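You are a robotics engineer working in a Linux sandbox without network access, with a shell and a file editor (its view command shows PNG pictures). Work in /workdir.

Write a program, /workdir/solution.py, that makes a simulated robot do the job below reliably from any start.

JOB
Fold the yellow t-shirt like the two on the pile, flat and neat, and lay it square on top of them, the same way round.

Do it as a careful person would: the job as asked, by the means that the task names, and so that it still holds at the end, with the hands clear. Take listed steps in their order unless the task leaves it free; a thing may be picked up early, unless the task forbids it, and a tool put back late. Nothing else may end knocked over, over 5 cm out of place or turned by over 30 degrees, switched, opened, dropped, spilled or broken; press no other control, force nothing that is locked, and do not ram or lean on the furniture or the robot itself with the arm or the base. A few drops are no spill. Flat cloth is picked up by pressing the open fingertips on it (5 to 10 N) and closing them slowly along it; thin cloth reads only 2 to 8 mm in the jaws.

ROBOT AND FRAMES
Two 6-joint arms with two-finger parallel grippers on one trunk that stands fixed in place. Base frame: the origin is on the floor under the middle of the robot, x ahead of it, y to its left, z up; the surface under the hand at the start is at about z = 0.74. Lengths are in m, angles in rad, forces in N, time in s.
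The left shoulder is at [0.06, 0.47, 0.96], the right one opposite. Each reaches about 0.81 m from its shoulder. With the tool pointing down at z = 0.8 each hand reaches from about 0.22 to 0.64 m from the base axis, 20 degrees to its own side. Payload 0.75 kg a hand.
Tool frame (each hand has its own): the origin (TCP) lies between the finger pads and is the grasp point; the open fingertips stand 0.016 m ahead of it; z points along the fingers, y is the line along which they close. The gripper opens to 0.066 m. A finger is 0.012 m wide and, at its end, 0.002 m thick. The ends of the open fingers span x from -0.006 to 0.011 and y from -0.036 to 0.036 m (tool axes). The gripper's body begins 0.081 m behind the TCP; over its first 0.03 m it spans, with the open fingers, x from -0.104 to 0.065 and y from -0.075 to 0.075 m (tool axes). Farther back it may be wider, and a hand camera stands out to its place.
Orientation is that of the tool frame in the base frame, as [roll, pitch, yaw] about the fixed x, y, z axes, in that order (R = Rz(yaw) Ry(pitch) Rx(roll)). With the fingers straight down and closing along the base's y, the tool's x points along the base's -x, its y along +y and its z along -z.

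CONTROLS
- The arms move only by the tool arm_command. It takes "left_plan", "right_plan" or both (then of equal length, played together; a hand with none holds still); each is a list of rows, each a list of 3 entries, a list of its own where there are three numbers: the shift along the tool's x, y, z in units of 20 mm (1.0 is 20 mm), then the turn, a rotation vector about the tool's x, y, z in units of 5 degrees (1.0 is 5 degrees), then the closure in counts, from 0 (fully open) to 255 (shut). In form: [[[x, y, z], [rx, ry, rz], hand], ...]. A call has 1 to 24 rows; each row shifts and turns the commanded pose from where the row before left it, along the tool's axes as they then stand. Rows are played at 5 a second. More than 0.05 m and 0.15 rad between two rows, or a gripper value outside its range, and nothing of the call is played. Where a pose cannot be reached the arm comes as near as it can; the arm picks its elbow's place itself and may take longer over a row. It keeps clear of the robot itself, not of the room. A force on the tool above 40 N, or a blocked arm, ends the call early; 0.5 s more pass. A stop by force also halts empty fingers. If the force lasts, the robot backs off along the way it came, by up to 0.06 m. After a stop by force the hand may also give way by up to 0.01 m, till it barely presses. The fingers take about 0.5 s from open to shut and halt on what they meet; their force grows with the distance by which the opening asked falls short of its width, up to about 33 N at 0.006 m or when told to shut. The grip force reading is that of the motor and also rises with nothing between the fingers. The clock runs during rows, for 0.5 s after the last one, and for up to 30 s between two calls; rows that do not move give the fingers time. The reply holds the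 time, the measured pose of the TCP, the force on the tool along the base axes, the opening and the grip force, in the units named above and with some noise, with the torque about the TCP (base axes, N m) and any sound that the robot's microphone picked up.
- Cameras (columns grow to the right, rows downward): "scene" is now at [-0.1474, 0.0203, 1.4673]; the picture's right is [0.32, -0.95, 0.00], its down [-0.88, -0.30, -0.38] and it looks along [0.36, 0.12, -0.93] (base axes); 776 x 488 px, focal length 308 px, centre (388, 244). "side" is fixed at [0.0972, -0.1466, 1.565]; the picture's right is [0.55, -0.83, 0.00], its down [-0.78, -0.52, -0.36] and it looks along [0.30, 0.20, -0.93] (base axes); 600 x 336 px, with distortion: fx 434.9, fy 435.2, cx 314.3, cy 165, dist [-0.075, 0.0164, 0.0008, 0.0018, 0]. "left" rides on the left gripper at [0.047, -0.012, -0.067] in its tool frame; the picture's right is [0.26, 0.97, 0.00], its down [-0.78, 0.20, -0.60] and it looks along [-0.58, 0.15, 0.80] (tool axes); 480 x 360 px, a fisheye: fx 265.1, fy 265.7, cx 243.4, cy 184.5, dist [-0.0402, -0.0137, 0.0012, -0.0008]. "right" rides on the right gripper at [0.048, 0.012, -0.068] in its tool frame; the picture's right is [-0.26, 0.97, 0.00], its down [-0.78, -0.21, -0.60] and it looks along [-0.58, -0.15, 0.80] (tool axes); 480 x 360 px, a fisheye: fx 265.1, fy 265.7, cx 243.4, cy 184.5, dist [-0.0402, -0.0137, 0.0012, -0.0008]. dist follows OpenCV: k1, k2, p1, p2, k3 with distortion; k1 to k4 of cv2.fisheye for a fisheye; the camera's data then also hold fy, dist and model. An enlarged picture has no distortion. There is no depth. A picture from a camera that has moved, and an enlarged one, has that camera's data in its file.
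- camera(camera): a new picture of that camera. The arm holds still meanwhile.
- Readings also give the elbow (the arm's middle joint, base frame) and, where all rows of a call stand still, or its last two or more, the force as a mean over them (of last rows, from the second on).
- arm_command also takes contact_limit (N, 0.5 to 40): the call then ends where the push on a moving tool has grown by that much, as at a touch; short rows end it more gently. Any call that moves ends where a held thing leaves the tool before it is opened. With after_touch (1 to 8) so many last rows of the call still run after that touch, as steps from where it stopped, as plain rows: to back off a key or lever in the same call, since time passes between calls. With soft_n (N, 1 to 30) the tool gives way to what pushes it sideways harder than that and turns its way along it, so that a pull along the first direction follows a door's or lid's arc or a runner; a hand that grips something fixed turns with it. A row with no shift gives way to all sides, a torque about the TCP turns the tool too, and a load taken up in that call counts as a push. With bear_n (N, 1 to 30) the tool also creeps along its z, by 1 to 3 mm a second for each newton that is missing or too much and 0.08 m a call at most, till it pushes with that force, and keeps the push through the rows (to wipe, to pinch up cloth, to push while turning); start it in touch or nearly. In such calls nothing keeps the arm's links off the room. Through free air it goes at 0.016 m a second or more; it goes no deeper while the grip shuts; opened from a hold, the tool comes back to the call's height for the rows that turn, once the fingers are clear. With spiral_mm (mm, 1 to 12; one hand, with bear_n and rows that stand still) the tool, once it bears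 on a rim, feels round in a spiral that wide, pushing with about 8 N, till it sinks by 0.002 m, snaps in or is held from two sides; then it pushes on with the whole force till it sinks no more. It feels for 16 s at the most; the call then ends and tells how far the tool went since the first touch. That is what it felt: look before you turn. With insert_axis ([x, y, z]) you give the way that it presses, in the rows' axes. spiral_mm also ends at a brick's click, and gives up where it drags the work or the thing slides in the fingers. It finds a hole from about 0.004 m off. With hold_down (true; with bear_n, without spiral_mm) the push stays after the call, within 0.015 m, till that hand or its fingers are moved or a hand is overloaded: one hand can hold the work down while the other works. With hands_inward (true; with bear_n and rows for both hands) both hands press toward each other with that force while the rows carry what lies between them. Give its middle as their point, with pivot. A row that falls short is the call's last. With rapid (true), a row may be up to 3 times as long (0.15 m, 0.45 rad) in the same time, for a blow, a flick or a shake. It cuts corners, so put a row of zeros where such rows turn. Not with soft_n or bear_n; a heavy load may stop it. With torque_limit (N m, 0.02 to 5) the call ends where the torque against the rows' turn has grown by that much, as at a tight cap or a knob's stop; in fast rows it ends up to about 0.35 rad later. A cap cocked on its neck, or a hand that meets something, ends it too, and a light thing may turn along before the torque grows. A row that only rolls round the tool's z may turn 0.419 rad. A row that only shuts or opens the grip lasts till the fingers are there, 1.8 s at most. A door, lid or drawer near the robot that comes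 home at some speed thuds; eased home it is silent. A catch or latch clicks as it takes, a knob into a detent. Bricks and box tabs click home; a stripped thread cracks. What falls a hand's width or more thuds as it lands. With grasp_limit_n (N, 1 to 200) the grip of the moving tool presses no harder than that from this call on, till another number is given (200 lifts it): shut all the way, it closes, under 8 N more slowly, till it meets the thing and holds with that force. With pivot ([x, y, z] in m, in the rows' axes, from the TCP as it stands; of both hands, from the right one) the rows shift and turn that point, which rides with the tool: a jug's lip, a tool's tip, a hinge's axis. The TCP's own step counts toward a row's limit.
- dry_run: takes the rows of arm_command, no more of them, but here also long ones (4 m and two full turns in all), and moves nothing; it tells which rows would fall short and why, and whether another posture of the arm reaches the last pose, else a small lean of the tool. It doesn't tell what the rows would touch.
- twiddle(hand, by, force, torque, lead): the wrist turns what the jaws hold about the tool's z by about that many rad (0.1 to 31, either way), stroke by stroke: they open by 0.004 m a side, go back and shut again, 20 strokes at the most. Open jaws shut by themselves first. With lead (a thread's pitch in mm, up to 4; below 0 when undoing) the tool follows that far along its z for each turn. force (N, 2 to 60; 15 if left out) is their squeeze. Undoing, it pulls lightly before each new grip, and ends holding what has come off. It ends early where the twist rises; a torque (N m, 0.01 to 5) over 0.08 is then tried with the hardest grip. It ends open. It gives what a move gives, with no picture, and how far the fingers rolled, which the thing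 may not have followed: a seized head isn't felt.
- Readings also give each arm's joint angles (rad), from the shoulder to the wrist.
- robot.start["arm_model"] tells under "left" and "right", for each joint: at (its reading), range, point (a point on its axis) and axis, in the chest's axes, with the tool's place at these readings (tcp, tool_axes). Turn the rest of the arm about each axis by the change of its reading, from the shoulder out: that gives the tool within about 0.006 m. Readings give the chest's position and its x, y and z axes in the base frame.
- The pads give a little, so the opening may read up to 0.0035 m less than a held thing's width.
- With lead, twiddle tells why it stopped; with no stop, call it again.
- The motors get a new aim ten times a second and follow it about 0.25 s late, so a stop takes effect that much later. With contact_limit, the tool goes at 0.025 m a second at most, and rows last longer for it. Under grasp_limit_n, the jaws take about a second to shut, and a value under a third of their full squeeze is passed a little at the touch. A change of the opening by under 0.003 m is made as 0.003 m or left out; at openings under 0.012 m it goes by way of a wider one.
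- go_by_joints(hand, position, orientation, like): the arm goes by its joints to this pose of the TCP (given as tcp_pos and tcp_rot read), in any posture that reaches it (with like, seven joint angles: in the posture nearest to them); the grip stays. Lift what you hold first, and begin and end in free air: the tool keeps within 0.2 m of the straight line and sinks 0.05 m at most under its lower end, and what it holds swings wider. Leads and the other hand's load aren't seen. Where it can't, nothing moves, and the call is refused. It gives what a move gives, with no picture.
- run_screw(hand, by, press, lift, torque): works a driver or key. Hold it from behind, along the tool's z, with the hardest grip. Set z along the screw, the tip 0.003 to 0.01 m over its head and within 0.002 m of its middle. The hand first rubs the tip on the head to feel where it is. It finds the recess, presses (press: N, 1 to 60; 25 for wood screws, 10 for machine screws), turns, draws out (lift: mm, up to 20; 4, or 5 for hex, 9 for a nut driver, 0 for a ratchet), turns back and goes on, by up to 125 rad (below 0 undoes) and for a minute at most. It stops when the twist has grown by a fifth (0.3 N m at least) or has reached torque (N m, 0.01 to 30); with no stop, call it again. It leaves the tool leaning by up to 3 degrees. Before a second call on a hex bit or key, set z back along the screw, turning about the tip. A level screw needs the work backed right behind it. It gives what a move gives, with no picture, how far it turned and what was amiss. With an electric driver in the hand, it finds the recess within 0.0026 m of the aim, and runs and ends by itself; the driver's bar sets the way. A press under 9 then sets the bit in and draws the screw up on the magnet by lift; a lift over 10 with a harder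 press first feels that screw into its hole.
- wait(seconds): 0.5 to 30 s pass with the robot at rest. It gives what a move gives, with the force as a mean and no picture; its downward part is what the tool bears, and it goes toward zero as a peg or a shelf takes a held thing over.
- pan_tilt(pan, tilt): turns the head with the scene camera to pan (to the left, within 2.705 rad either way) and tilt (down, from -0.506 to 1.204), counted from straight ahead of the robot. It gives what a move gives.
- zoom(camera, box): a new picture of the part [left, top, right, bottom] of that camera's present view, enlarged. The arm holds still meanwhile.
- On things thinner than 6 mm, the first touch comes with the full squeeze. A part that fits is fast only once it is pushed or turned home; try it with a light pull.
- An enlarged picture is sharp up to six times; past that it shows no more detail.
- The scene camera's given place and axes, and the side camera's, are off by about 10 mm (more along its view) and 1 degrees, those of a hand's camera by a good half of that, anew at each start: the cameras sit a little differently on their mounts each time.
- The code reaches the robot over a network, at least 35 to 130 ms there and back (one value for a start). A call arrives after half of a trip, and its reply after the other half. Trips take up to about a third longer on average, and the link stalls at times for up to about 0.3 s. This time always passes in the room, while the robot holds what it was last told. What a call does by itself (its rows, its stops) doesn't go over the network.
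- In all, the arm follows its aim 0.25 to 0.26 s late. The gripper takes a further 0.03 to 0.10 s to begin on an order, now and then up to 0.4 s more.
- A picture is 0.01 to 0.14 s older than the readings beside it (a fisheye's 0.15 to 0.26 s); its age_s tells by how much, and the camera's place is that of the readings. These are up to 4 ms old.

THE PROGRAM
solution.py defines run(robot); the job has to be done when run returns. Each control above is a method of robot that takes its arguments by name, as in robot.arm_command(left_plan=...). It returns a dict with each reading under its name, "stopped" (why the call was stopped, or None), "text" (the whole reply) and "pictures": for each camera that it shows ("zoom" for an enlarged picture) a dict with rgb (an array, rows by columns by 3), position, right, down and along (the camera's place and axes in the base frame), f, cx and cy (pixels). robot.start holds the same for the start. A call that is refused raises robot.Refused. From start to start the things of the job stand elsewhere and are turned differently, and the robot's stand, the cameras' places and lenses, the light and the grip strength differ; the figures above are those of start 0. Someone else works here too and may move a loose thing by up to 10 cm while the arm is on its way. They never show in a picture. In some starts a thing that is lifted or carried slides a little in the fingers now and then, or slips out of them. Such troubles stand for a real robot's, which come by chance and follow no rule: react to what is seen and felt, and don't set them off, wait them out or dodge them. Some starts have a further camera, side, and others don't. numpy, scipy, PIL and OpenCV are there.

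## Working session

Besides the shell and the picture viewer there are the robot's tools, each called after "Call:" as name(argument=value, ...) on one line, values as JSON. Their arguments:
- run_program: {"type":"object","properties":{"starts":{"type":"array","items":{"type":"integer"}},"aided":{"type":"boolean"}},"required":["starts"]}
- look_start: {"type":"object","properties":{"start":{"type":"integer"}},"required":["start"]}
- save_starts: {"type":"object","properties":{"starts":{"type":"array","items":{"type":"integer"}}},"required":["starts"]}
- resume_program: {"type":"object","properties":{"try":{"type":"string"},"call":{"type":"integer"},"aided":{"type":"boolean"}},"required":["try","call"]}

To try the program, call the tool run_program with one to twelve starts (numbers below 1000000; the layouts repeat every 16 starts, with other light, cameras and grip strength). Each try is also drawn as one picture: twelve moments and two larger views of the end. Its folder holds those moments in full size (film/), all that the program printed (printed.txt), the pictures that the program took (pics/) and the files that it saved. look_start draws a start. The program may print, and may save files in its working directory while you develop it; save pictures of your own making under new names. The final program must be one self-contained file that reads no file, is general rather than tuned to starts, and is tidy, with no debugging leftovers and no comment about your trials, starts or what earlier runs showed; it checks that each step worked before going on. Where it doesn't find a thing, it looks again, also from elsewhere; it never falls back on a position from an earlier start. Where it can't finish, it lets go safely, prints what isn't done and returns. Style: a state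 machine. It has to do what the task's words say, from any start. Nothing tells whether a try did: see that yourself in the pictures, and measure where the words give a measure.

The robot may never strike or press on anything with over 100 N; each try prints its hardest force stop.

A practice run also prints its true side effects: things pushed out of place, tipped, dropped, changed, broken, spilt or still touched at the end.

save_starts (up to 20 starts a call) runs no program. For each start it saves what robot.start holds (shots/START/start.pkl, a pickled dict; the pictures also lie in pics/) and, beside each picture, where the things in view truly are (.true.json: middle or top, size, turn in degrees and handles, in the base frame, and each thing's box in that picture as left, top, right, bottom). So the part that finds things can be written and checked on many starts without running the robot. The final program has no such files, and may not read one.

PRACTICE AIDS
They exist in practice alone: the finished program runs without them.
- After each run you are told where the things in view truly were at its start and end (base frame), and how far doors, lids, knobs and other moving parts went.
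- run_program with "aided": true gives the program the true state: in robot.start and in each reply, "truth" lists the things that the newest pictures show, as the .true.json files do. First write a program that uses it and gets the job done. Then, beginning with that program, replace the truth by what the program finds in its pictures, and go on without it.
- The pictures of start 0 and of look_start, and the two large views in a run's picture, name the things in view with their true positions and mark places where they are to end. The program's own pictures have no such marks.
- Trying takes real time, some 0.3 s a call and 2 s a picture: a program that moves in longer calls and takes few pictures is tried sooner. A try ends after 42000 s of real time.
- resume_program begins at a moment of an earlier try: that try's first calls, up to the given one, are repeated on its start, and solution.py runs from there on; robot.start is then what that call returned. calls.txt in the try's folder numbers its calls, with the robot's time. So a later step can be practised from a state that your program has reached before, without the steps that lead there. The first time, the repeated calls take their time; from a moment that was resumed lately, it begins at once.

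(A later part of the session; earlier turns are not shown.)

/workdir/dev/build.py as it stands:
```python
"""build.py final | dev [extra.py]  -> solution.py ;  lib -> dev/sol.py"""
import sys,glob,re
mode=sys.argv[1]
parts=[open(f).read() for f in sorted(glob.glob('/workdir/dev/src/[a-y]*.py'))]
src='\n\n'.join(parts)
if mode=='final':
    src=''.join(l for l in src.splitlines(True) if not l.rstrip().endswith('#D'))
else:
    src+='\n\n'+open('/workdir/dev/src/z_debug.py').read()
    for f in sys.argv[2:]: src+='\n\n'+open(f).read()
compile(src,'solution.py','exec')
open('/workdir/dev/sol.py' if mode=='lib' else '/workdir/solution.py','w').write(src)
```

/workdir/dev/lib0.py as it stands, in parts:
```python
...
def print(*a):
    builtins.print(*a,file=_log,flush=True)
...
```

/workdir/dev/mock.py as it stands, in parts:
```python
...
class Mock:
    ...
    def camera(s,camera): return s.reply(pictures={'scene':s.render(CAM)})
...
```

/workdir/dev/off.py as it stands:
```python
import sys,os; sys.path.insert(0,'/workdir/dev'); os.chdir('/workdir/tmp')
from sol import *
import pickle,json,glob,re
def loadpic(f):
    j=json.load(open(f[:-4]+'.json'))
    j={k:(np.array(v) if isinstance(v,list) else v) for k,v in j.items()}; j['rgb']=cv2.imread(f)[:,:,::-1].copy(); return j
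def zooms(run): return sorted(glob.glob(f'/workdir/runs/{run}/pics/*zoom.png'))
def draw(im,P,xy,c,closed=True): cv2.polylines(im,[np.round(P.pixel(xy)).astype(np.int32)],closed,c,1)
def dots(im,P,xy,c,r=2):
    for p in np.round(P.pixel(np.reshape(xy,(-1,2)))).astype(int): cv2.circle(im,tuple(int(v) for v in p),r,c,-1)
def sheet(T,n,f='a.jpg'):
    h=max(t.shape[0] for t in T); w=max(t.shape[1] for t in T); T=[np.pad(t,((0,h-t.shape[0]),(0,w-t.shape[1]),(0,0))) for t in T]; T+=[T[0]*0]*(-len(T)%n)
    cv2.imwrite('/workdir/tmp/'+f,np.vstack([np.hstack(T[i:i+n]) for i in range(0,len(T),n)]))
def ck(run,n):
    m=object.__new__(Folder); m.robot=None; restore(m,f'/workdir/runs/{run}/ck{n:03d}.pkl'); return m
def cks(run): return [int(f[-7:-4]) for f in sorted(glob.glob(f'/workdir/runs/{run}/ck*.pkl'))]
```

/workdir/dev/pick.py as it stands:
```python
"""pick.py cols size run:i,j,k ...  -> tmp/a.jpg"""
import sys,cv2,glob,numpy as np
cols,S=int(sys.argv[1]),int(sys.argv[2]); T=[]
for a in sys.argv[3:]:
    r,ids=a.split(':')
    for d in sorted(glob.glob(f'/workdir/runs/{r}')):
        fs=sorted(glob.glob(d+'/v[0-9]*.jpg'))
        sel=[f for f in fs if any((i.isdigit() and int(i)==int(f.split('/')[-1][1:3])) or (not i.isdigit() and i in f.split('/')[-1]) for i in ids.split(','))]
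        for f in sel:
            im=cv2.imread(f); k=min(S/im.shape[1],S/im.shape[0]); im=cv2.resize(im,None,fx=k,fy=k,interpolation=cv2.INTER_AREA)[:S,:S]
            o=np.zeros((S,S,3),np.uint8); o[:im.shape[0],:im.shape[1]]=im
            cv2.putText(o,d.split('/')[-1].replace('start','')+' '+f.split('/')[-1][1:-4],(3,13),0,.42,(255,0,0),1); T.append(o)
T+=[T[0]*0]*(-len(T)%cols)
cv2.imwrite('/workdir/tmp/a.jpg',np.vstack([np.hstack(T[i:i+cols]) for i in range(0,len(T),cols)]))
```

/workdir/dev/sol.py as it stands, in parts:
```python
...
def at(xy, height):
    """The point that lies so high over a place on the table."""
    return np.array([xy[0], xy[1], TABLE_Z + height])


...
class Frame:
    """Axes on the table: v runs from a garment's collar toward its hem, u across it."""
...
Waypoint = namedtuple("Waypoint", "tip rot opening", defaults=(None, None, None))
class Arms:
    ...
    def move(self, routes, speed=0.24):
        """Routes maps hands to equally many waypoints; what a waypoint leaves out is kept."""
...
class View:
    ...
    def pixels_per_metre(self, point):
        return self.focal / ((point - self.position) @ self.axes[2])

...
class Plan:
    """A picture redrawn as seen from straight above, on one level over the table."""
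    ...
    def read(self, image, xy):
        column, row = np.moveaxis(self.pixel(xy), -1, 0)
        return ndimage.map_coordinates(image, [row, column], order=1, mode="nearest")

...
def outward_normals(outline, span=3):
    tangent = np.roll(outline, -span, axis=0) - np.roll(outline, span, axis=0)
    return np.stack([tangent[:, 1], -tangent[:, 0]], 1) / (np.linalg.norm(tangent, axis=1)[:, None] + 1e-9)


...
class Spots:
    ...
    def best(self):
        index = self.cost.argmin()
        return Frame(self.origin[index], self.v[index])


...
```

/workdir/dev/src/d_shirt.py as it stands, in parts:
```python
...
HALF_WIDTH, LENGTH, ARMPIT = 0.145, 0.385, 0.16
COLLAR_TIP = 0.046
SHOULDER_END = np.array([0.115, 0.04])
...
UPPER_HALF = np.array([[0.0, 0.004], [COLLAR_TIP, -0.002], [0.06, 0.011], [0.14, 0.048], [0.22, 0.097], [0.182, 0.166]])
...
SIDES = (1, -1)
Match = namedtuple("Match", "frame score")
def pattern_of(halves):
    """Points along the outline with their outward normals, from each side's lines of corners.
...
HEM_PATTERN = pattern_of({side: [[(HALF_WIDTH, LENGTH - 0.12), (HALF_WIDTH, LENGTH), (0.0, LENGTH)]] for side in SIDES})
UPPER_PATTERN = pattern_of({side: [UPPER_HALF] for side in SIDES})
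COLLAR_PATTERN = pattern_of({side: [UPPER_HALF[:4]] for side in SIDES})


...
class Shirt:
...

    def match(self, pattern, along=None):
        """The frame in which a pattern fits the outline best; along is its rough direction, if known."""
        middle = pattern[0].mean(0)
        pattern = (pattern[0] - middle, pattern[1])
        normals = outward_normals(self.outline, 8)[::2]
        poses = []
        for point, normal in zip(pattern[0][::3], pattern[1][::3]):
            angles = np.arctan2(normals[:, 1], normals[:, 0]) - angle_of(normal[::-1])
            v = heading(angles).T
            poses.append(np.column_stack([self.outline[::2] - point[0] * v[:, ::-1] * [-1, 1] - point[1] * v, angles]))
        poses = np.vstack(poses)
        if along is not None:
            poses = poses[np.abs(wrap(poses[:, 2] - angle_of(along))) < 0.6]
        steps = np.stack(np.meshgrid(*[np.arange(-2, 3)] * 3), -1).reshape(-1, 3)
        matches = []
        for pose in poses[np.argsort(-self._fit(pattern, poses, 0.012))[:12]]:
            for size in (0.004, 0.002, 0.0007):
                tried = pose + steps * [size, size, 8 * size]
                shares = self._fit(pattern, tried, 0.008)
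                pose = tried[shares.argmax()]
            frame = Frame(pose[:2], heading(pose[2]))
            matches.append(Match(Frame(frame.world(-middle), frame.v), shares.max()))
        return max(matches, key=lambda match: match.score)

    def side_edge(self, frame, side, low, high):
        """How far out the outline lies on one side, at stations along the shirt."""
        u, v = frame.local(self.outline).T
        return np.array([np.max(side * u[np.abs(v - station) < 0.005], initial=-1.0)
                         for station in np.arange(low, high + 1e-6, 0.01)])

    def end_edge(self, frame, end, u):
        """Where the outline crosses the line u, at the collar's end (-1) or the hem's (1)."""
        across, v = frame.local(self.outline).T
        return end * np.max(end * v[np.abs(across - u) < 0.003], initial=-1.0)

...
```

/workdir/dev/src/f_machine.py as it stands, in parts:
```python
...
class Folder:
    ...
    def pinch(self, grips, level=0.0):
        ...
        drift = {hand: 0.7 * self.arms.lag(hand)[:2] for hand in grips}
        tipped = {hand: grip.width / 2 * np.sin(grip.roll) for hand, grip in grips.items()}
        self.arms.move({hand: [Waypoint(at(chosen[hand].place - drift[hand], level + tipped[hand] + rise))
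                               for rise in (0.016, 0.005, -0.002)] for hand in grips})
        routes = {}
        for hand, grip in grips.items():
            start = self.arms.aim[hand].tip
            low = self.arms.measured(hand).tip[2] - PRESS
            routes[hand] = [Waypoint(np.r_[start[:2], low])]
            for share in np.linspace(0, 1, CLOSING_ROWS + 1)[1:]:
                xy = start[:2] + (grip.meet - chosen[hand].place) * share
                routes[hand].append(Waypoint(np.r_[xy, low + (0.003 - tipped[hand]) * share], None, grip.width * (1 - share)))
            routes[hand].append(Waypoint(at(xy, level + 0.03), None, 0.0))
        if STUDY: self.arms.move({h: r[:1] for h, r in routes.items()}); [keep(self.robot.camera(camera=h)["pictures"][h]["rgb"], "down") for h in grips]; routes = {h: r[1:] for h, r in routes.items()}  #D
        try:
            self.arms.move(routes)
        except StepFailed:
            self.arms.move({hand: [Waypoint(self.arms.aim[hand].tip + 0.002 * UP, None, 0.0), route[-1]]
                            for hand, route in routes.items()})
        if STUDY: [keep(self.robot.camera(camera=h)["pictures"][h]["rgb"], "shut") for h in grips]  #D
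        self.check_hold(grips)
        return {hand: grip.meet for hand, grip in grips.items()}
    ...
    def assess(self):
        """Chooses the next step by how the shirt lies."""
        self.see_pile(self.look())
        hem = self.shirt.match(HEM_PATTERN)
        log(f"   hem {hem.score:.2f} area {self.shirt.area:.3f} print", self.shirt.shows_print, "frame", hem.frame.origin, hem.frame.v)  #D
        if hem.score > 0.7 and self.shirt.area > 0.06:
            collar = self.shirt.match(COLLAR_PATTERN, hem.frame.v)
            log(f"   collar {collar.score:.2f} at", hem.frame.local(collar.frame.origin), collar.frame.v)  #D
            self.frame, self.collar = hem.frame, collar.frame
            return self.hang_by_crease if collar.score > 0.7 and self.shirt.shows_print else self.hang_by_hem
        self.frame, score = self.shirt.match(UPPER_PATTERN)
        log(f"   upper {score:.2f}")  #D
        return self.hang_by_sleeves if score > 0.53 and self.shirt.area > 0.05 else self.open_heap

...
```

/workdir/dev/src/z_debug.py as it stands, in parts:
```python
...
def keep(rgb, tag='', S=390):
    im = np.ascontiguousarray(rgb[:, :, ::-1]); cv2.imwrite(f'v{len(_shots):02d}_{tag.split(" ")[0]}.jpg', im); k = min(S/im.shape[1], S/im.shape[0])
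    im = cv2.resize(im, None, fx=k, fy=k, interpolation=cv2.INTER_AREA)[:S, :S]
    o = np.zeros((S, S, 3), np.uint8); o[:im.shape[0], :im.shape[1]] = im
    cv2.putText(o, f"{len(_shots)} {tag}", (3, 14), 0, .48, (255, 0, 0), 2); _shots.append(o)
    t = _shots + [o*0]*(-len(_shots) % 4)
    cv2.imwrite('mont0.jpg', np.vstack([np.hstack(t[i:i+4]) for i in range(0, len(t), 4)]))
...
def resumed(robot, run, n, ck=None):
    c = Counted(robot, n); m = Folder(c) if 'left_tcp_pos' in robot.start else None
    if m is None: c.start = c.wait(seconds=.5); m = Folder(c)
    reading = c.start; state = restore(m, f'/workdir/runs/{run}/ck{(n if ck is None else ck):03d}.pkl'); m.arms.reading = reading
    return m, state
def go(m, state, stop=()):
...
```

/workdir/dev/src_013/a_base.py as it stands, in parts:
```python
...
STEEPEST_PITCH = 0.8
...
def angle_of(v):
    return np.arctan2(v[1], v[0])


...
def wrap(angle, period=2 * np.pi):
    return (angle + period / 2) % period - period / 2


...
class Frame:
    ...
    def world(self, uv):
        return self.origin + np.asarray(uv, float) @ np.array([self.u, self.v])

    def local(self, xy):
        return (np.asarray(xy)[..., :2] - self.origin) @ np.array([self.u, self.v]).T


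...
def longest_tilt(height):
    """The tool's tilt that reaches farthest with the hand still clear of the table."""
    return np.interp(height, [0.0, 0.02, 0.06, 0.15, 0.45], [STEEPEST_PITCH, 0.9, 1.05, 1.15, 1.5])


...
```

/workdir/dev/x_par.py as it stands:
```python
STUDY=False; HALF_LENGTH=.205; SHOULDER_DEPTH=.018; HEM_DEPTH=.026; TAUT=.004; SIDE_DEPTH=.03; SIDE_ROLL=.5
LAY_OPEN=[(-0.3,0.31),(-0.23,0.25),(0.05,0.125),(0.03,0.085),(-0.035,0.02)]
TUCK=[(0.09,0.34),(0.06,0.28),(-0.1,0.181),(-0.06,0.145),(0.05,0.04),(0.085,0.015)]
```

View /workdir/tmp/a.jpg

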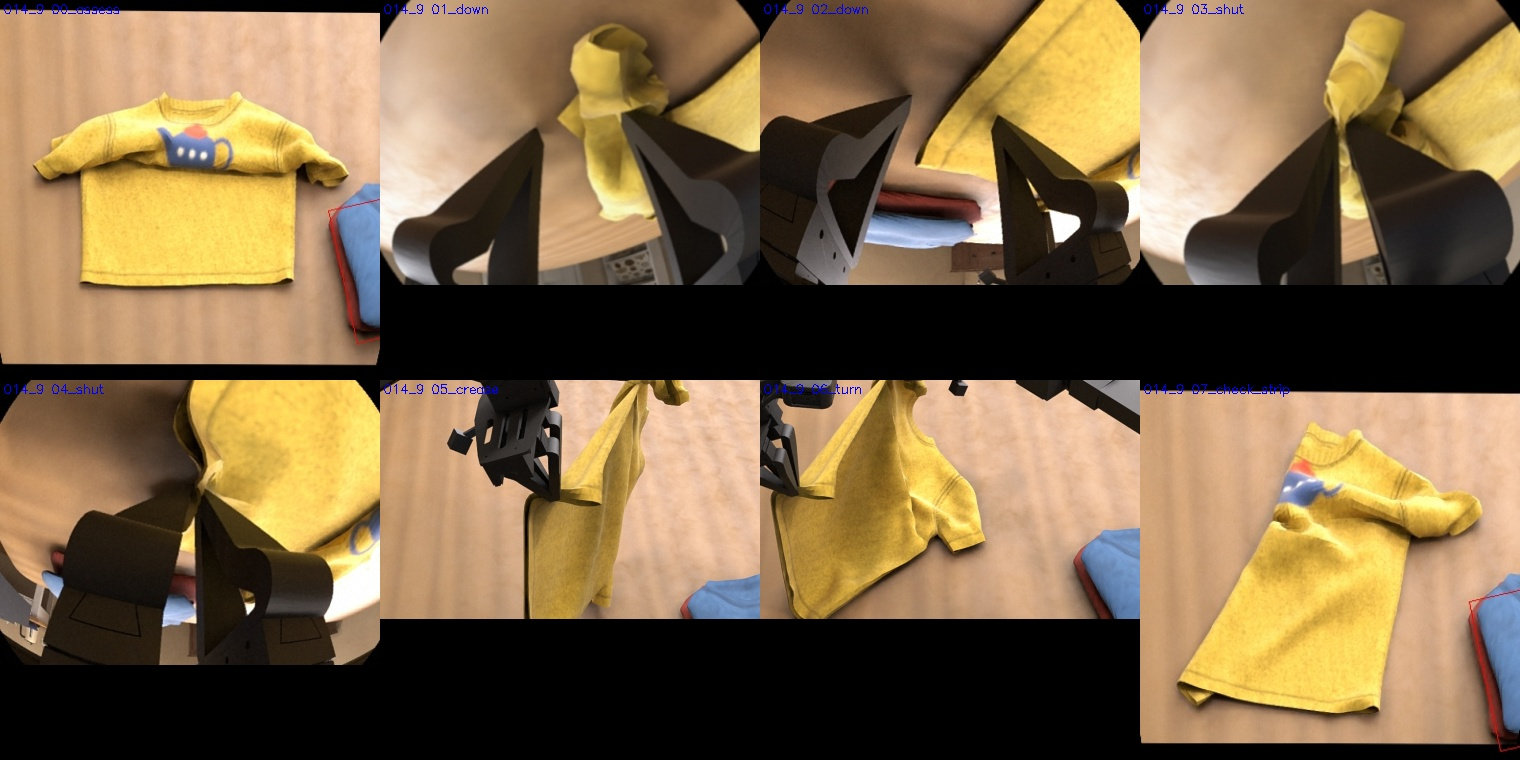

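```bash
cd /workdir; sed -n '22,32p' runs/014_start9/calls.txt; python3 - <<'EOF'
p='dev/src/d_shirt.py'; s=open(p).read()
s=s.replace('''    def match(self, pattern, along=None):
        """The frame in which a pattern fits the outline best; along is its rough direction, if known."""''','''    def match(self, pattern, axis=None):
        """The frame in which a pattern fits the outline best, close to another frame's axis if one is given."""''')
s=s.replace('''        if along is not None:
            poses = poses[np.abs(wrap(poses[:, 2] - angle_of(along))) < 0.6]
''','''        if axis is not None:
            astray = np.abs(wrap(poses[:, 2] - angle_of(axis.v))) / 0.2, np.abs(axis.local(poses[:, :2])[:, 0]) / 0.035
            poses = poses[np.argsort(np.maximum(*astray))[:max((np.maximum(*astray) < 1).sum(), 1)]]
''')
open(p,'w').write(s)
p='dev/src/f_machine.py'; s=open(p).read()
s=s.replace("self.shirt.match(COLLAR_PATTERN, hem.frame.v)","self.shirt.match(COLLAR_PATTERN, hem.frame)")
open(p,'w').write(s)
p='dev/src/a_base.py'; s=open(p).read()
s=s.replace("[0.0, 0.02, 0.06, 0.15, 0.45], [STEEPEST_PITCH, 0.9, 1.05, 1.15, 1.5]","[0.0, 0.02, 0.06, 0.25], [STEEPEST_PITCH, 0.9, 1.1, 1.5]")
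open(p,'w').write(s)
EOF
python3 dev/build.py lib dev/x_par.py; cat > tmp/t11.py <<'EOF'
import sys; sys.path.insert(0,'/workdir/dev')
from off import *
T=[]
for run,n in [('014_start9',29),('013_start9',30),('013_start9',42),('013_start11',42),('013_start6',30),('013_start6',42),('012_start9',38),('013_start13',73)]:
    m=ck(run,n); S=m.shirt; im=S.plan.rgb[:,:,::-1].copy()
    h=S.match(HEM_PATTERN); c=S.match(COLLAR_PATTERN,h.frame)
    dots(im,S.plan,h.frame.world(HEM_PATTERN[0]),(255,0,0),1); dots(im,S.plan,c.frame.world(COLLAR_PATTERN[0]),(0,0,255),1)
    print(run,n,round(h.score,2),round(c.score,2),h.frame.local(c.frame.origin),[round(S.end_edge(c.frame,-1,u)*1000) for u in (-.13,-.092,-.06,-.046,-.02,0,.02,.046,.06,.092,.13)])
    T.append(cv2.resize(im,(380,380)))
sheet(T,4)
EOF
python3 tmp/t11.py
```

```text
22 24.1 s arm_command
23 24.9 s arm_command
24 28.5 s arm_command
25 30.3 s arm_command
26 32.9 s arm_command
27 32.9 s zoom
28 33.0 s zoom
29 33.2 s zoom
30 37.5 s arm_command
31 37.6 s zoom
32 38.8 s arm_command
014_start9 29 0.95 0.72 [0.036 0.124] [41, 25, 12, 17, 15, 12, 4, 8, 12, 25, 39]
013_start9 30 0.96 0.63 [-0.036  0.072] [43, 25, 10, 5, 1, 1, 1, 5, -5, -10, -10]
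013_start9 42 0.77 0.9 [-0.019  0.004] [47, 26, 9, 1, -3, -1, 0, 3, 14, 26, 44]
013_start11 42 0.73 0.94 [-0.016  0.007] [45, 26, 10, -2, 2, 1, 0, -6, 8, 25, 48]
013_start6 30 0.95 0.59 [-0.014  0.072] [44, 23, 11, 7, 2, 2, 5, -8, -9, -10, -6]
013_start6 42 0.83 0.69 [0.018 0.01 ] [76, 30, 1, 2, -1, -5, -9, 2, 9, 29, 42]
012_start9 38 0.81 0.96 [-0.008 -0.001] [42, 25, 13, -1, 2, 3, 3, 1, 13, 25, 41]
013_start13 73 0.86 0.53 [0.044 0.156] [-15, -10, -6, -4, 2, 4, 4, 10, 14, 17, 44]
```

View /workdir/tmp/a.jpg

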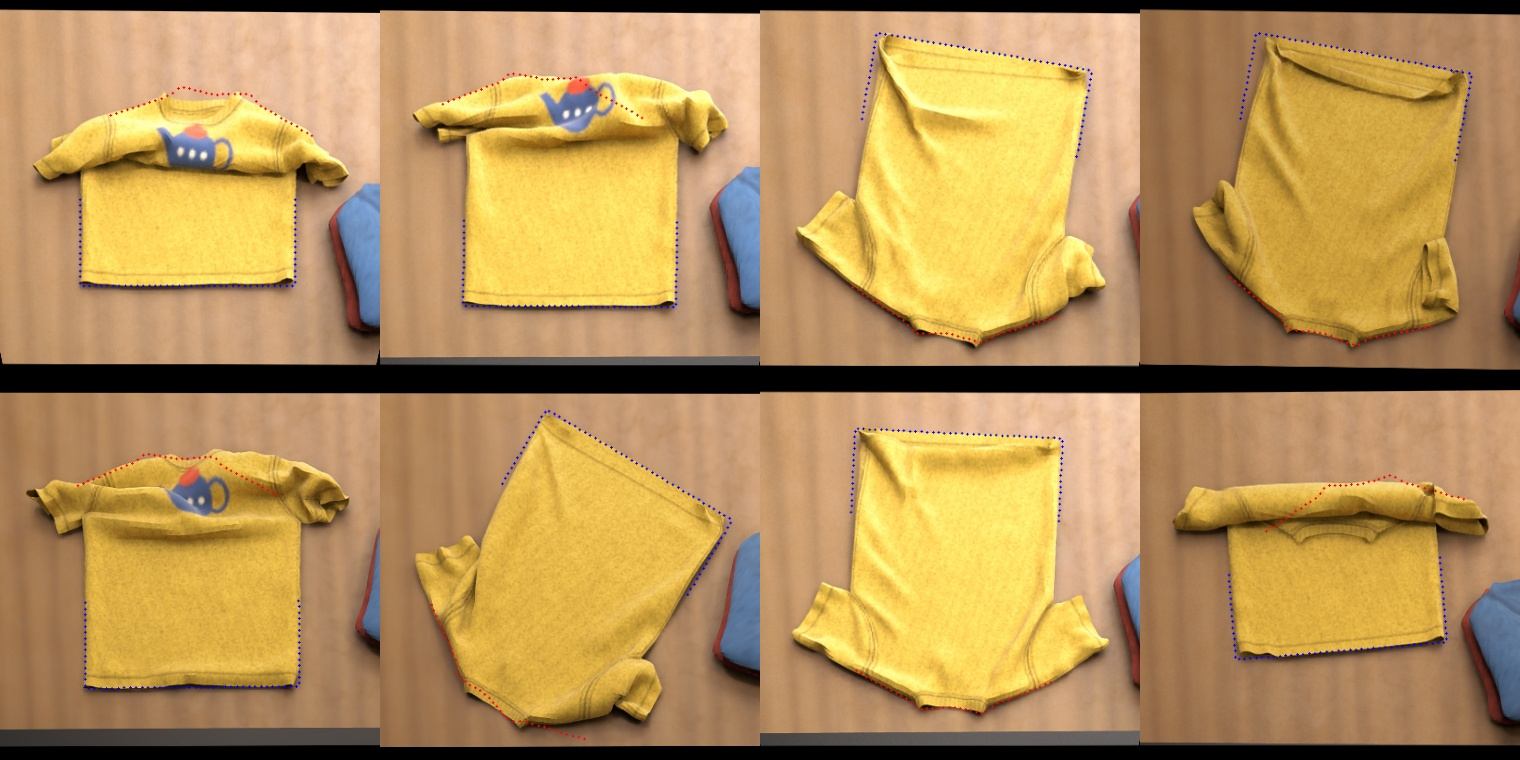

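```bash
cd /workdir; cat > tmp/t12.py <<'EOF'
import sys; sys.path.insert(0,'/workdir/dev')
from off import *
T=[]
for run,n in [('014_start9',29),('014_start9',49)]:
    m=ck(run,n); S=m.shirt; c=np.array([.56,-.01]) if n==29 else np.array([.6,-.04]); P=Plan(S.plan.view,c,.17,.00045,.004); im=P.rgb[:,:,::-1].copy()
    dots(im,P,S.outline,(255,0,0),1); T.append(im[150:560]); print(S.plan.view.pixels_per_metre(at(c,0)))
sheet(T,2)
EOF
python3 tmp/t12.py
```

```text
1209.1168555614515
1358.7400669506912
```

View /workdir/tmp/a.jpg

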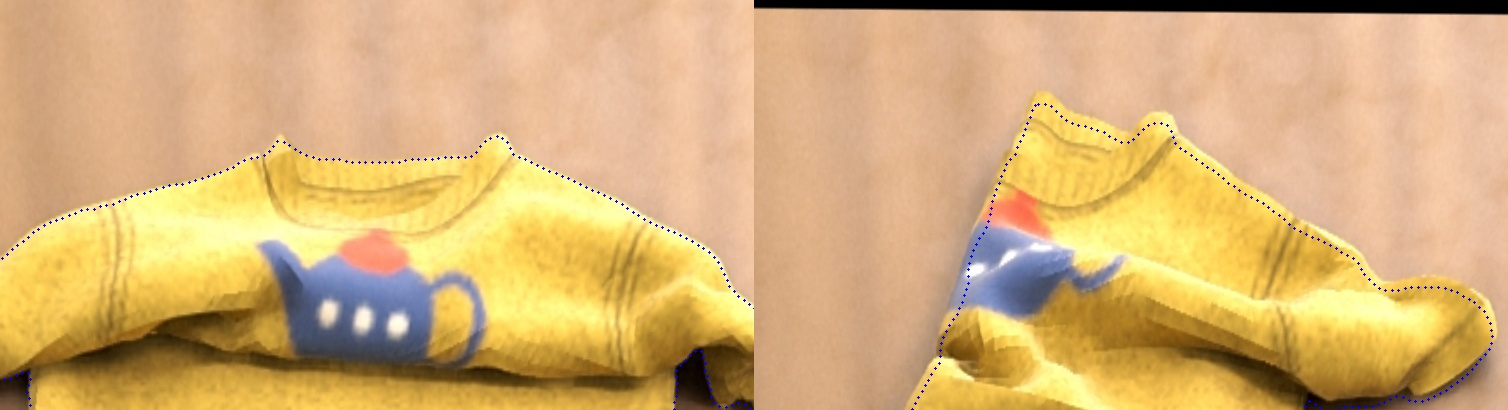

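```bash
cd /workdir; python3 - <<'EOF'
p='dev/src/d_shirt.py'; s=open(p).read()
s=s.replace('''    def match(self, pattern, axis=None):
        """The frame in which a pattern fits the outline best, close to another frame's axis if one is given."""''','''    def match(self, pattern):
        """The frame in which a pattern fits the outline best."""''')
a=s.index("        if axis is not None:"); b=s.index("        steps = np.stack(np.meshgrid(*[np.arange(-2, 3)]")
s=s[:a]+s[b:]
s=s.replace("COLLAR_PATTERN = pattern_of({side: [UPPER_HALF[:4]] for side in SIDES})\n","")
s=s.replace('''    def side_edge(self''','''    def collar(self, axis):
        """The frame between the collar's two tips, near the top of another frame's axis, and how far they stand out."""
        points = axis.local(self.outline)
        bulge = ((self.outline - (np.roll(self.outline, 6, 0) + np.roll(self.outline, -6, 0)) / 2)
                 * outward_normals(self.outline, 6)).sum(1)
        near = np.flatnonzero((points[:, 1] < points[np.abs(points[:, 0]) < 0.07, 1].min() + 0.03) & (np.abs(points[:, 0]) < 0.1))
        first, second = (a.ravel() for a in np.meshgrid(near, near))
        apart, middle = points[second] - points[first], (points[first] + points[second]) / 2
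        fits = (np.abs(apart[:, 0] - 2 * COLLAR_TIP) < 0.017) & (np.abs(apart[:, 1]) < 0.022) & (np.abs(middle[:, 0]) < 0.04)
        scores = fits * np.sqrt(np.maximum(bulge[first], 0) * np.maximum(bulge[second], 0))
        return Match(Frame(axis.world(middle[scores.argmax()]), axis.v), scores.max())

    def side_edge(self''')
s=s.replace("COLLAR_TIP = 0.046","COLLAR_TIP = 0.047")
open(p,'w').write(s)
p='dev/src/f_machine.py'; s=open(p).read()
s=s.replace("self.shirt.match(COLLAR_PATTERN, hem.frame)","self.shirt.collar(hem.frame)").replace("collar {collar.score:.2f}","collar {collar.score:.4f}").replace("collar.score > 0.7","collar.score > 0.004")
open(p,'w').write(s)
p='tmp/t11.py'; s=open(p).read()
s=s.replace("S.match(COLLAR_PATTERN,h.frame)","S.collar(h.frame)").replace("COLLAR_PATTERN[0]","[[-.047,0],[.047,0]]").replace("round(c.score,2)","round(c.score,4)")
open(p,'w').write(s)
EOF
python3 dev/build.py lib dev/x_par.py; python3 tmp/t11.py
cat > dev/x_e.py <<'EOF'
def run(robot):
    m,_=resumed(robot,'014_start9',25)
    go(m,m.assess,('hang_by_hem','open_heap','hang_by_sleeves','take_strip'))
EOF
python3 dev/build.py dev dev/x_par.py dev/x_e.py
```

```text
014_start9 29 0.95 0.0088 [0.017 0.126] [30, 19, 8, 1, 9, 11, 9, 0, 8, 22, 42]
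013_start9 30 0.96 0.0026 [-0.013  0.071] [27, 12, 2, 1, 2, 5, 10, -1, -3, -3, 4]
013_start9 42 0.77 0.0067 [-0.015  0.001] [51, 29, 11, -2, 0, 2, 2, 6, 16, 27, 44]
013_start11 42 0.73 0.009 [-0.013  0.003] [40, 25, 10, -1, 5, 6, 5, 1, 17, 37, 62]
013_start6 30 0.95 0.0041 [0.031 0.069] [17, 7, 2, 4, 7, -2, -2, -2, -1, 7, 18]
013_start6 42 0.83 0.0082 [0.001 0.002] [65, 33, 12, -2, 2, 3, 3, 2, 16, 43, 67]
012_start9 38 0.81 0.0077 [-0.006 -0.001] [40, 23, 12, -2, 2, 5, 4, 2, 15, 28, 44]
013_start13 73 0.86 0.001 [0.011 0.156] [-5, -4, -3, -3, -1, 1, 4, 3, 5, 9, 11]
```

Call:
resume_program(try="014_start9", call=25, aided=true)

```text
start 9: the program ran to its end; ended at 55 s after 19 calls; force stops 0; side effects: none; picture: runs/015_start9/film.png
truly, at the start (base frame, m): yellow t-shirt middle [0.379, -0.071, 0.763], its own corners (two of the hem, then the upper outer ends) [[0.293, -0.102, 0.742], [0.37, -0.151, 0.755], [0.445, -0.151, 0.752], [0.331, 0.025, 0.741]], the middle of its top edge [0.489, -0.091, 0.755], 24% lying open; folded blue t-shirt middle [0.375, -0.293, 0.77], turned -79.0 degrees; folded red t-shirt middle [0.379, -0.283, 0.75], turned -81.0 degrees
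truly, at the end (base frame, m): yellow t-shirt middle [0.482, 0.048, 0.75], its own corners (two of the hem, then the upper outer ends) [[0.31, 0.106, 0.742], [0.307, 0.075, 0.742], [0.56, 0.08, 0.741], [0.574, 0.031, 0.764]], the middle of its top edge [0.66, 0.038, 0.742], 49% lying open; folded blue t-shirt middle [0.375, -0.293, 0.77], turned -79.0 degrees; folded red t-shirt middle [0.379, -0.283, 0.75], turned -81.0 degrees
```

```bash
cd /workdir; d=$(ls -d runs/* | tail -1); cut -c1-230 $d/log.txt; python3 dev/pick.py 4 380 $(basename $d):0,1,2,3,4,5,6,7
```

```text
STATE assess call=25 t=30.3 real=102
  . t=32.9 real=105 n=10 l:[0.241 0.499 1.004] lag[ 1 -1 -6] F[ 1  0 -5] o=31.8 r:[ 0.24  -0.5    1.003] lag[ 0  0 -7] F[ 0  0 -6] o=31.6
   truth look [[0.347, 0.151, 0.742], [0.345, -0.142, 0.749], [0.494, -0.208, 0.751], [0.498, 0.194, 0.745]] [0.594, -0.017, 0.742] open 0.63 top 0.776
   hem 0.95 area 0.075 print True frame [0.726 0.002] [-1. -0.]
   collar 0.0089 at [0.018 0.126] [-1. -0.]
STATE hang_by_crease call=29 t=32.9 real=109
   option 1 right 0.56 0.02 [ 0.65 -0.12] [-0.866  0.5  ]
   option -1 left 0.63 0.00 [0.65 0.04] [-1.  0.]
   pinch left meet [0.562 0.077] place [0.578 0.084] cost 0.47 fingers [ 0.118 -0.473 -0.873] y [ 0.917  0.39  -0.088] right meet [0.366 0.094] place [0.345 0.099] cost 0.16 fingers [ 0.184  0.355 -0.916] y [-0.961  0.26  -0.092]
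  . t=37.4 real=115 n=15 l:[0.577 0.084 0.787] lag[-2  0  2] F[-9  6  2] o=35.8 r:[0.344 0.096 0.784] lag[-1 -3 -1] F[ -7 -14   2] o=43.6
  . t=38.6 real=124 n=3 l:[0.578 0.084 0.743] lag[-1 -1  3] F[-14   9   6] o=35.8 r:[0.345 0.1   0.745] lag[-1 -2  5] F[ -8 -14   8] o=43.6
  . t=40.6 real=147 n=7 l:[0.56  0.079 0.753] lag[ -4   2 -17] F[11 -6 -7] o=1.8 r:[0.364 0.092 0.753] lag[ -3  -4 -17] F[ 7 11 -5] o=1.6
STATE tuck_sides call=33 t=40.6 real=147
  . t=41.6 real=157 n=2 l:[0.56  0.079 0.799] lag[ -4   3 -21] F[ 3  0 -7] o=1.8 r:[0.364 0.091 0.799] lag[ -3  -5 -21] F[ 1  2 -6] o=1.6
  . t=43.7 real=178 n=8 l:[0.61  0.129 1.061] lag[  0  -1 -19] F[ 3 -3 -4] o=1.8 r:[0.29  0.131 1.062] lag[  3   1 -18] F[ 7 17  4] o=1.6
STATE lay_strip call=36 t=43.7 real=180
  . t=46.2 real=200 n=9 l:[ 0.606 -0.061  0.92 ] lag[-4 -1 -1] F[-15  13   1] o=1.8 r:[ 0.287 -0.061  0.916] lag[ 0 -1 -5] F[ 5 11 -1] o=1.6
  . t=49.2 real=230 n=12 l:[0.607 0.122 0.744] lag[ -3  -3 -11] F[ 6 -4 -4] o=1.8 r:[0.287 0.122 0.755] lag[ 0 -3  0] F[ -5 -18   2] o=1.6
  . t=51.1 real=250 n=6 l:[0.63  0.124 0.816] lag[ -5  -1 -19] F[ 1 -1 -4] o=21.8 r:[0.26  0.119 0.815] lag[ -2  -6 -20] F[ 1  1 -7] o=21.6
STATE check_strip call=40 t=51.1 real=250
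  . t=54.8 real=255 n=15 l:[0.24  0.499 1.008] lag[ 0 -1 -2] F[4 1 0] o=31.8 r:[ 0.237 -0.497  1.009] lag[-3  3 -1] F[-3  1 -4] o=31.6
   truth look [[0.31, 0.106, 0.742], [0.307, 0.075, 0.742], [0.56, 0.08, 0.741], [0.574, 0.031, 0.764]] [0.66, 0.038, 0.742] open 0.49 top 0.776
   strip [0.166 0.38 ] [0.67 0.05] [-1.    -0.026] ends 0.024 0.398
   edge 1 [74. 77. 80. 82. 84. 84. 84. 81. 76. 71. 67. 60.]
   edge -1 [51. 88. 86. 79. 71. 66. 67. 69. 72. 75. 84. 77.]
STATE take_strip call=44 t=54.8 real=259
```

View /workdir/tmp/a.jpg

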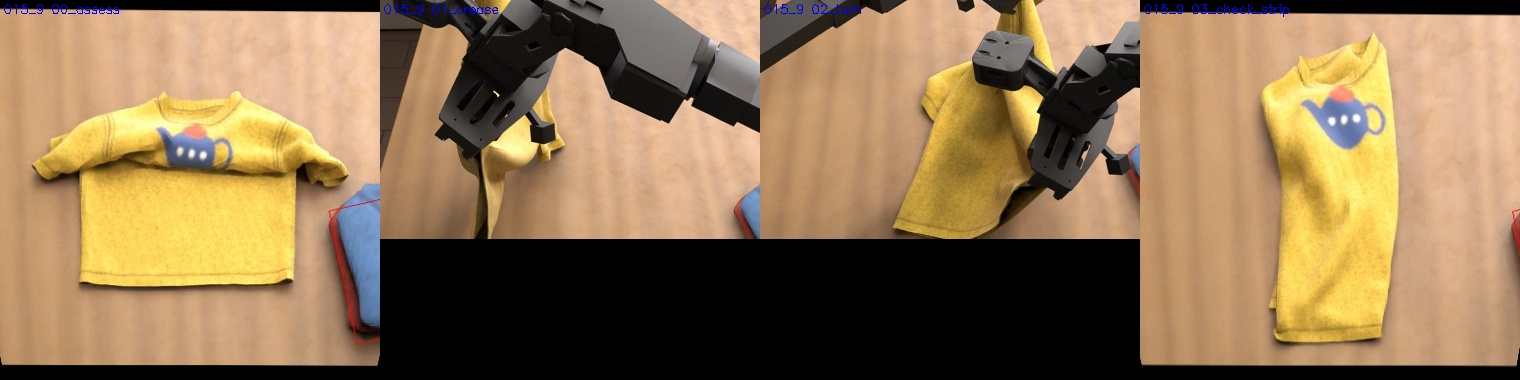

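```bash
cd /workdir; python3 - <<'EOF'
p='dev/src/f_machine.py'; s=open(p).read()
s=s.replace("routes[hand] = [Waypoint(np.r_[start[:2], low])]\n","routes[hand] = [Waypoint(np.r_[start[:2], low])] * 3\n")
s=s.replace("        if STUDY: self.arms.move({h: r[:1] for h, r in routes.items()}); [keep(self.robot.camera(camera=h)[\"pictures\"][h][\"rgb\"], \"down\") for h in grips]; routes = {h: r[1:] for h, r in routes.items()}  #D","        if STUDY: self.arms.move({h: r[:1] for h, r in routes.items()}); [keep(self.robot.camera(camera=h)[\"pictures\"][h][\"rgb\"], \"down\") for h in grips]; routes = {h: r[3:] for h, r in routes.items()}  #D")
open(p,'w').write(s)
EOF
cat > dev/x_e.py <<'EOF'
STUDY=True
def run(robot):
    m,s=resumed(robot,'015_start9',44)
    go(m,s)
EOF
python3 dev/build.py dev dev/x_par.py dev/x_e.py
```

```text
(no output)
```

Call:
resume_program(try="015_start9", call=44, aided=true)

```text
start 9: the program ran to its end; ended at 78 s after 20 calls; force stops 1, the hardest at 40 N; side effects: none; picture: runs/016_start9/film.png
truly, at the start (base frame, m): yellow t-shirt middle [0.379, -0.071, 0.763], its own corners (two of the hem, then the upper outer ends) [[0.293, -0.102, 0.742], [0.37, -0.151, 0.755], [0.445, -0.151, 0.752], [0.331, 0.025, 0.741]], the middle of its top edge [0.489, -0.091, 0.755], 24% lying open; folded blue t-shirt middle [0.375, -0.293, 0.77], turned -79.0 degrees; folded red t-shirt middle [0.379, -0.283, 0.75], turned -81.0 degrees
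truly, at the end (base frame, m): yellow t-shirt middle [0.37, -0.299, 0.797], its own corners (two of the hem, then the upper outer ends) [[0.418, -0.212, 0.782], [0.431, -0.379, 0.771], [0.451, -0.299, 0.783], [0.402, -0.267, 0.805]], the middle of its top edge [0.482, -0.269, 0.788], 33% lying open; folded blue t-shirt middle [0.375, -0.293, 0.77], turned -79.0 degrees; folded red t-shirt middle [0.379, -0.283, 0.75], turned -81.0 degrees
```

```bash
cd /workdir; d=$(ls -d runs/* | tail -1); cut -c1-230 $d/log.txt; python3 dev/pick.py 4 380 $(basename $d):0,1,2,3,4,5,6,7
```

```text
STATE take_strip call=44 t=55.1 real=418
   pinch left meet [0.464 0.08 ] place [0.464 0.101] cost 0.24 fingers [ 0.272 -0.472 -0.838] y [ 0.119  0.881 -0.458] right meet [ 0.466 -0.01 ] place [ 0.467 -0.031] cost 0.25 fingers [ 0.247  0.486 -0.838] y [-0.165  0.874  0.4
  . t=58.3 real=432 n=13 l:[0.462 0.1   0.788] lag[-2 -1  3] F[-5  4  4] o=47.8 r:[ 0.466 -0.033  0.784] lag[-1 -2 -1] F[-8 -7  2] o=47.6
  . t=59.6 real=445 n=3 l:[0.462 0.099 0.753] lag[-3 -3  3] F[-5  4  6] o=47.8 r:[ 0.468 -0.03   0.754] lag[ 0 -1  4] F[-11 -10  12] o=47.6
  . t=60.3 real=460 n=1 l:[0.464 0.098 0.753] lag[-1 -4 11] F[-10  10  17] o=47.6 r:[ 0.47  -0.03   0.754] lag[ 2  0 11] F[-13 -12  16] o=47.6
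  . t=61.6 real=491 n=6 l:[0.466 0.095 0.744] lag[  0  14 -26] F[ 8 -6 -5] o=8.8 r:[ 0.471 -0.027  0.746] lag[  3 -19 -24] F[ 3  4 -1] o=10.0
   TEXT ['time_s: 61.6', "left joints allow a turn about the tool's z of: [2.967, -3.142]", "right joints allow a turn about the tool's z of: [2.793, -3.316]", 'stops so far: 1, the hardest at 40 N', 'stopped in row 4 (right hand)
  . t=63.1 real=525 n=2 l:[0.461 0.088 0.758] lag[ -4   8 -12] F[ 2 -3 -7] o=2.8 r:[ 0.465 -0.015  0.757] lag[ -2  -7 -13] F[ 1  0 -7] o=2.4
STATE lay_on_pile call=54 t=63.1 real=532
  . t=64.8 real=565 n=5 l:[0.463 0.083 0.998] lag[ -2   2 -12] F[ 2 -2 -5] o=2.8 r:[ 0.466 -0.013  0.996] lag[ -1  -4 -14] F[ 1  1 -6] o=2.4
  . t=67.7 real=632 n=11 l:[ 0.474 -0.22   1.007] lag[ 2  2 -2] F[-8 17  1] o=2.4 r:[ 0.493 -0.312  1.006] lag[ 2 -2 -3] F[12  2  0] o=2.4
  . t=71.7 real=740 n=17 l:[ 0.276 -0.263  0.806] lag[5 2 6] F[ 0 -1  4] o=2.4 r:[ 0.295 -0.35   0.806] lag[5 3 6] F[1 0 4] o=2.4
  . t=73.8 real=794 n=6 l:[ 0.264 -0.214  0.859] lag[  2   7 -21] F[ 1 -3 -6] o=29.6 r:[ 0.295 -0.396  0.877] lag[-4  1 -3] F[-1  1 -6] o=29.6
STATE check_pile call=61 t=73.8 real=794
  . t=77.7 real=805 n=17 l:[0.238 0.5   1.011] lag[-2  0  1] F[-3 -2 -5] o=32.4 r:[ 0.239 -0.5    1.006] lag[-1  0 -4] F[ 2  0 -6] o=32.4
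   truth look [[0.418, -0.212, 0.782], [0.431, -0.379, 0.771], [0.451, -0.299, 0.783], [0.402, -0.267, 0.805]] [0.482, -0.269, 0.788] open 0.33 top 0.84
   result size [0.205 0.227] off [ 0.002 -0.001] turn 0.9999999999999887 [-0.106 -0.118] [0.107 0.114] pile [0.169 0.183]
```

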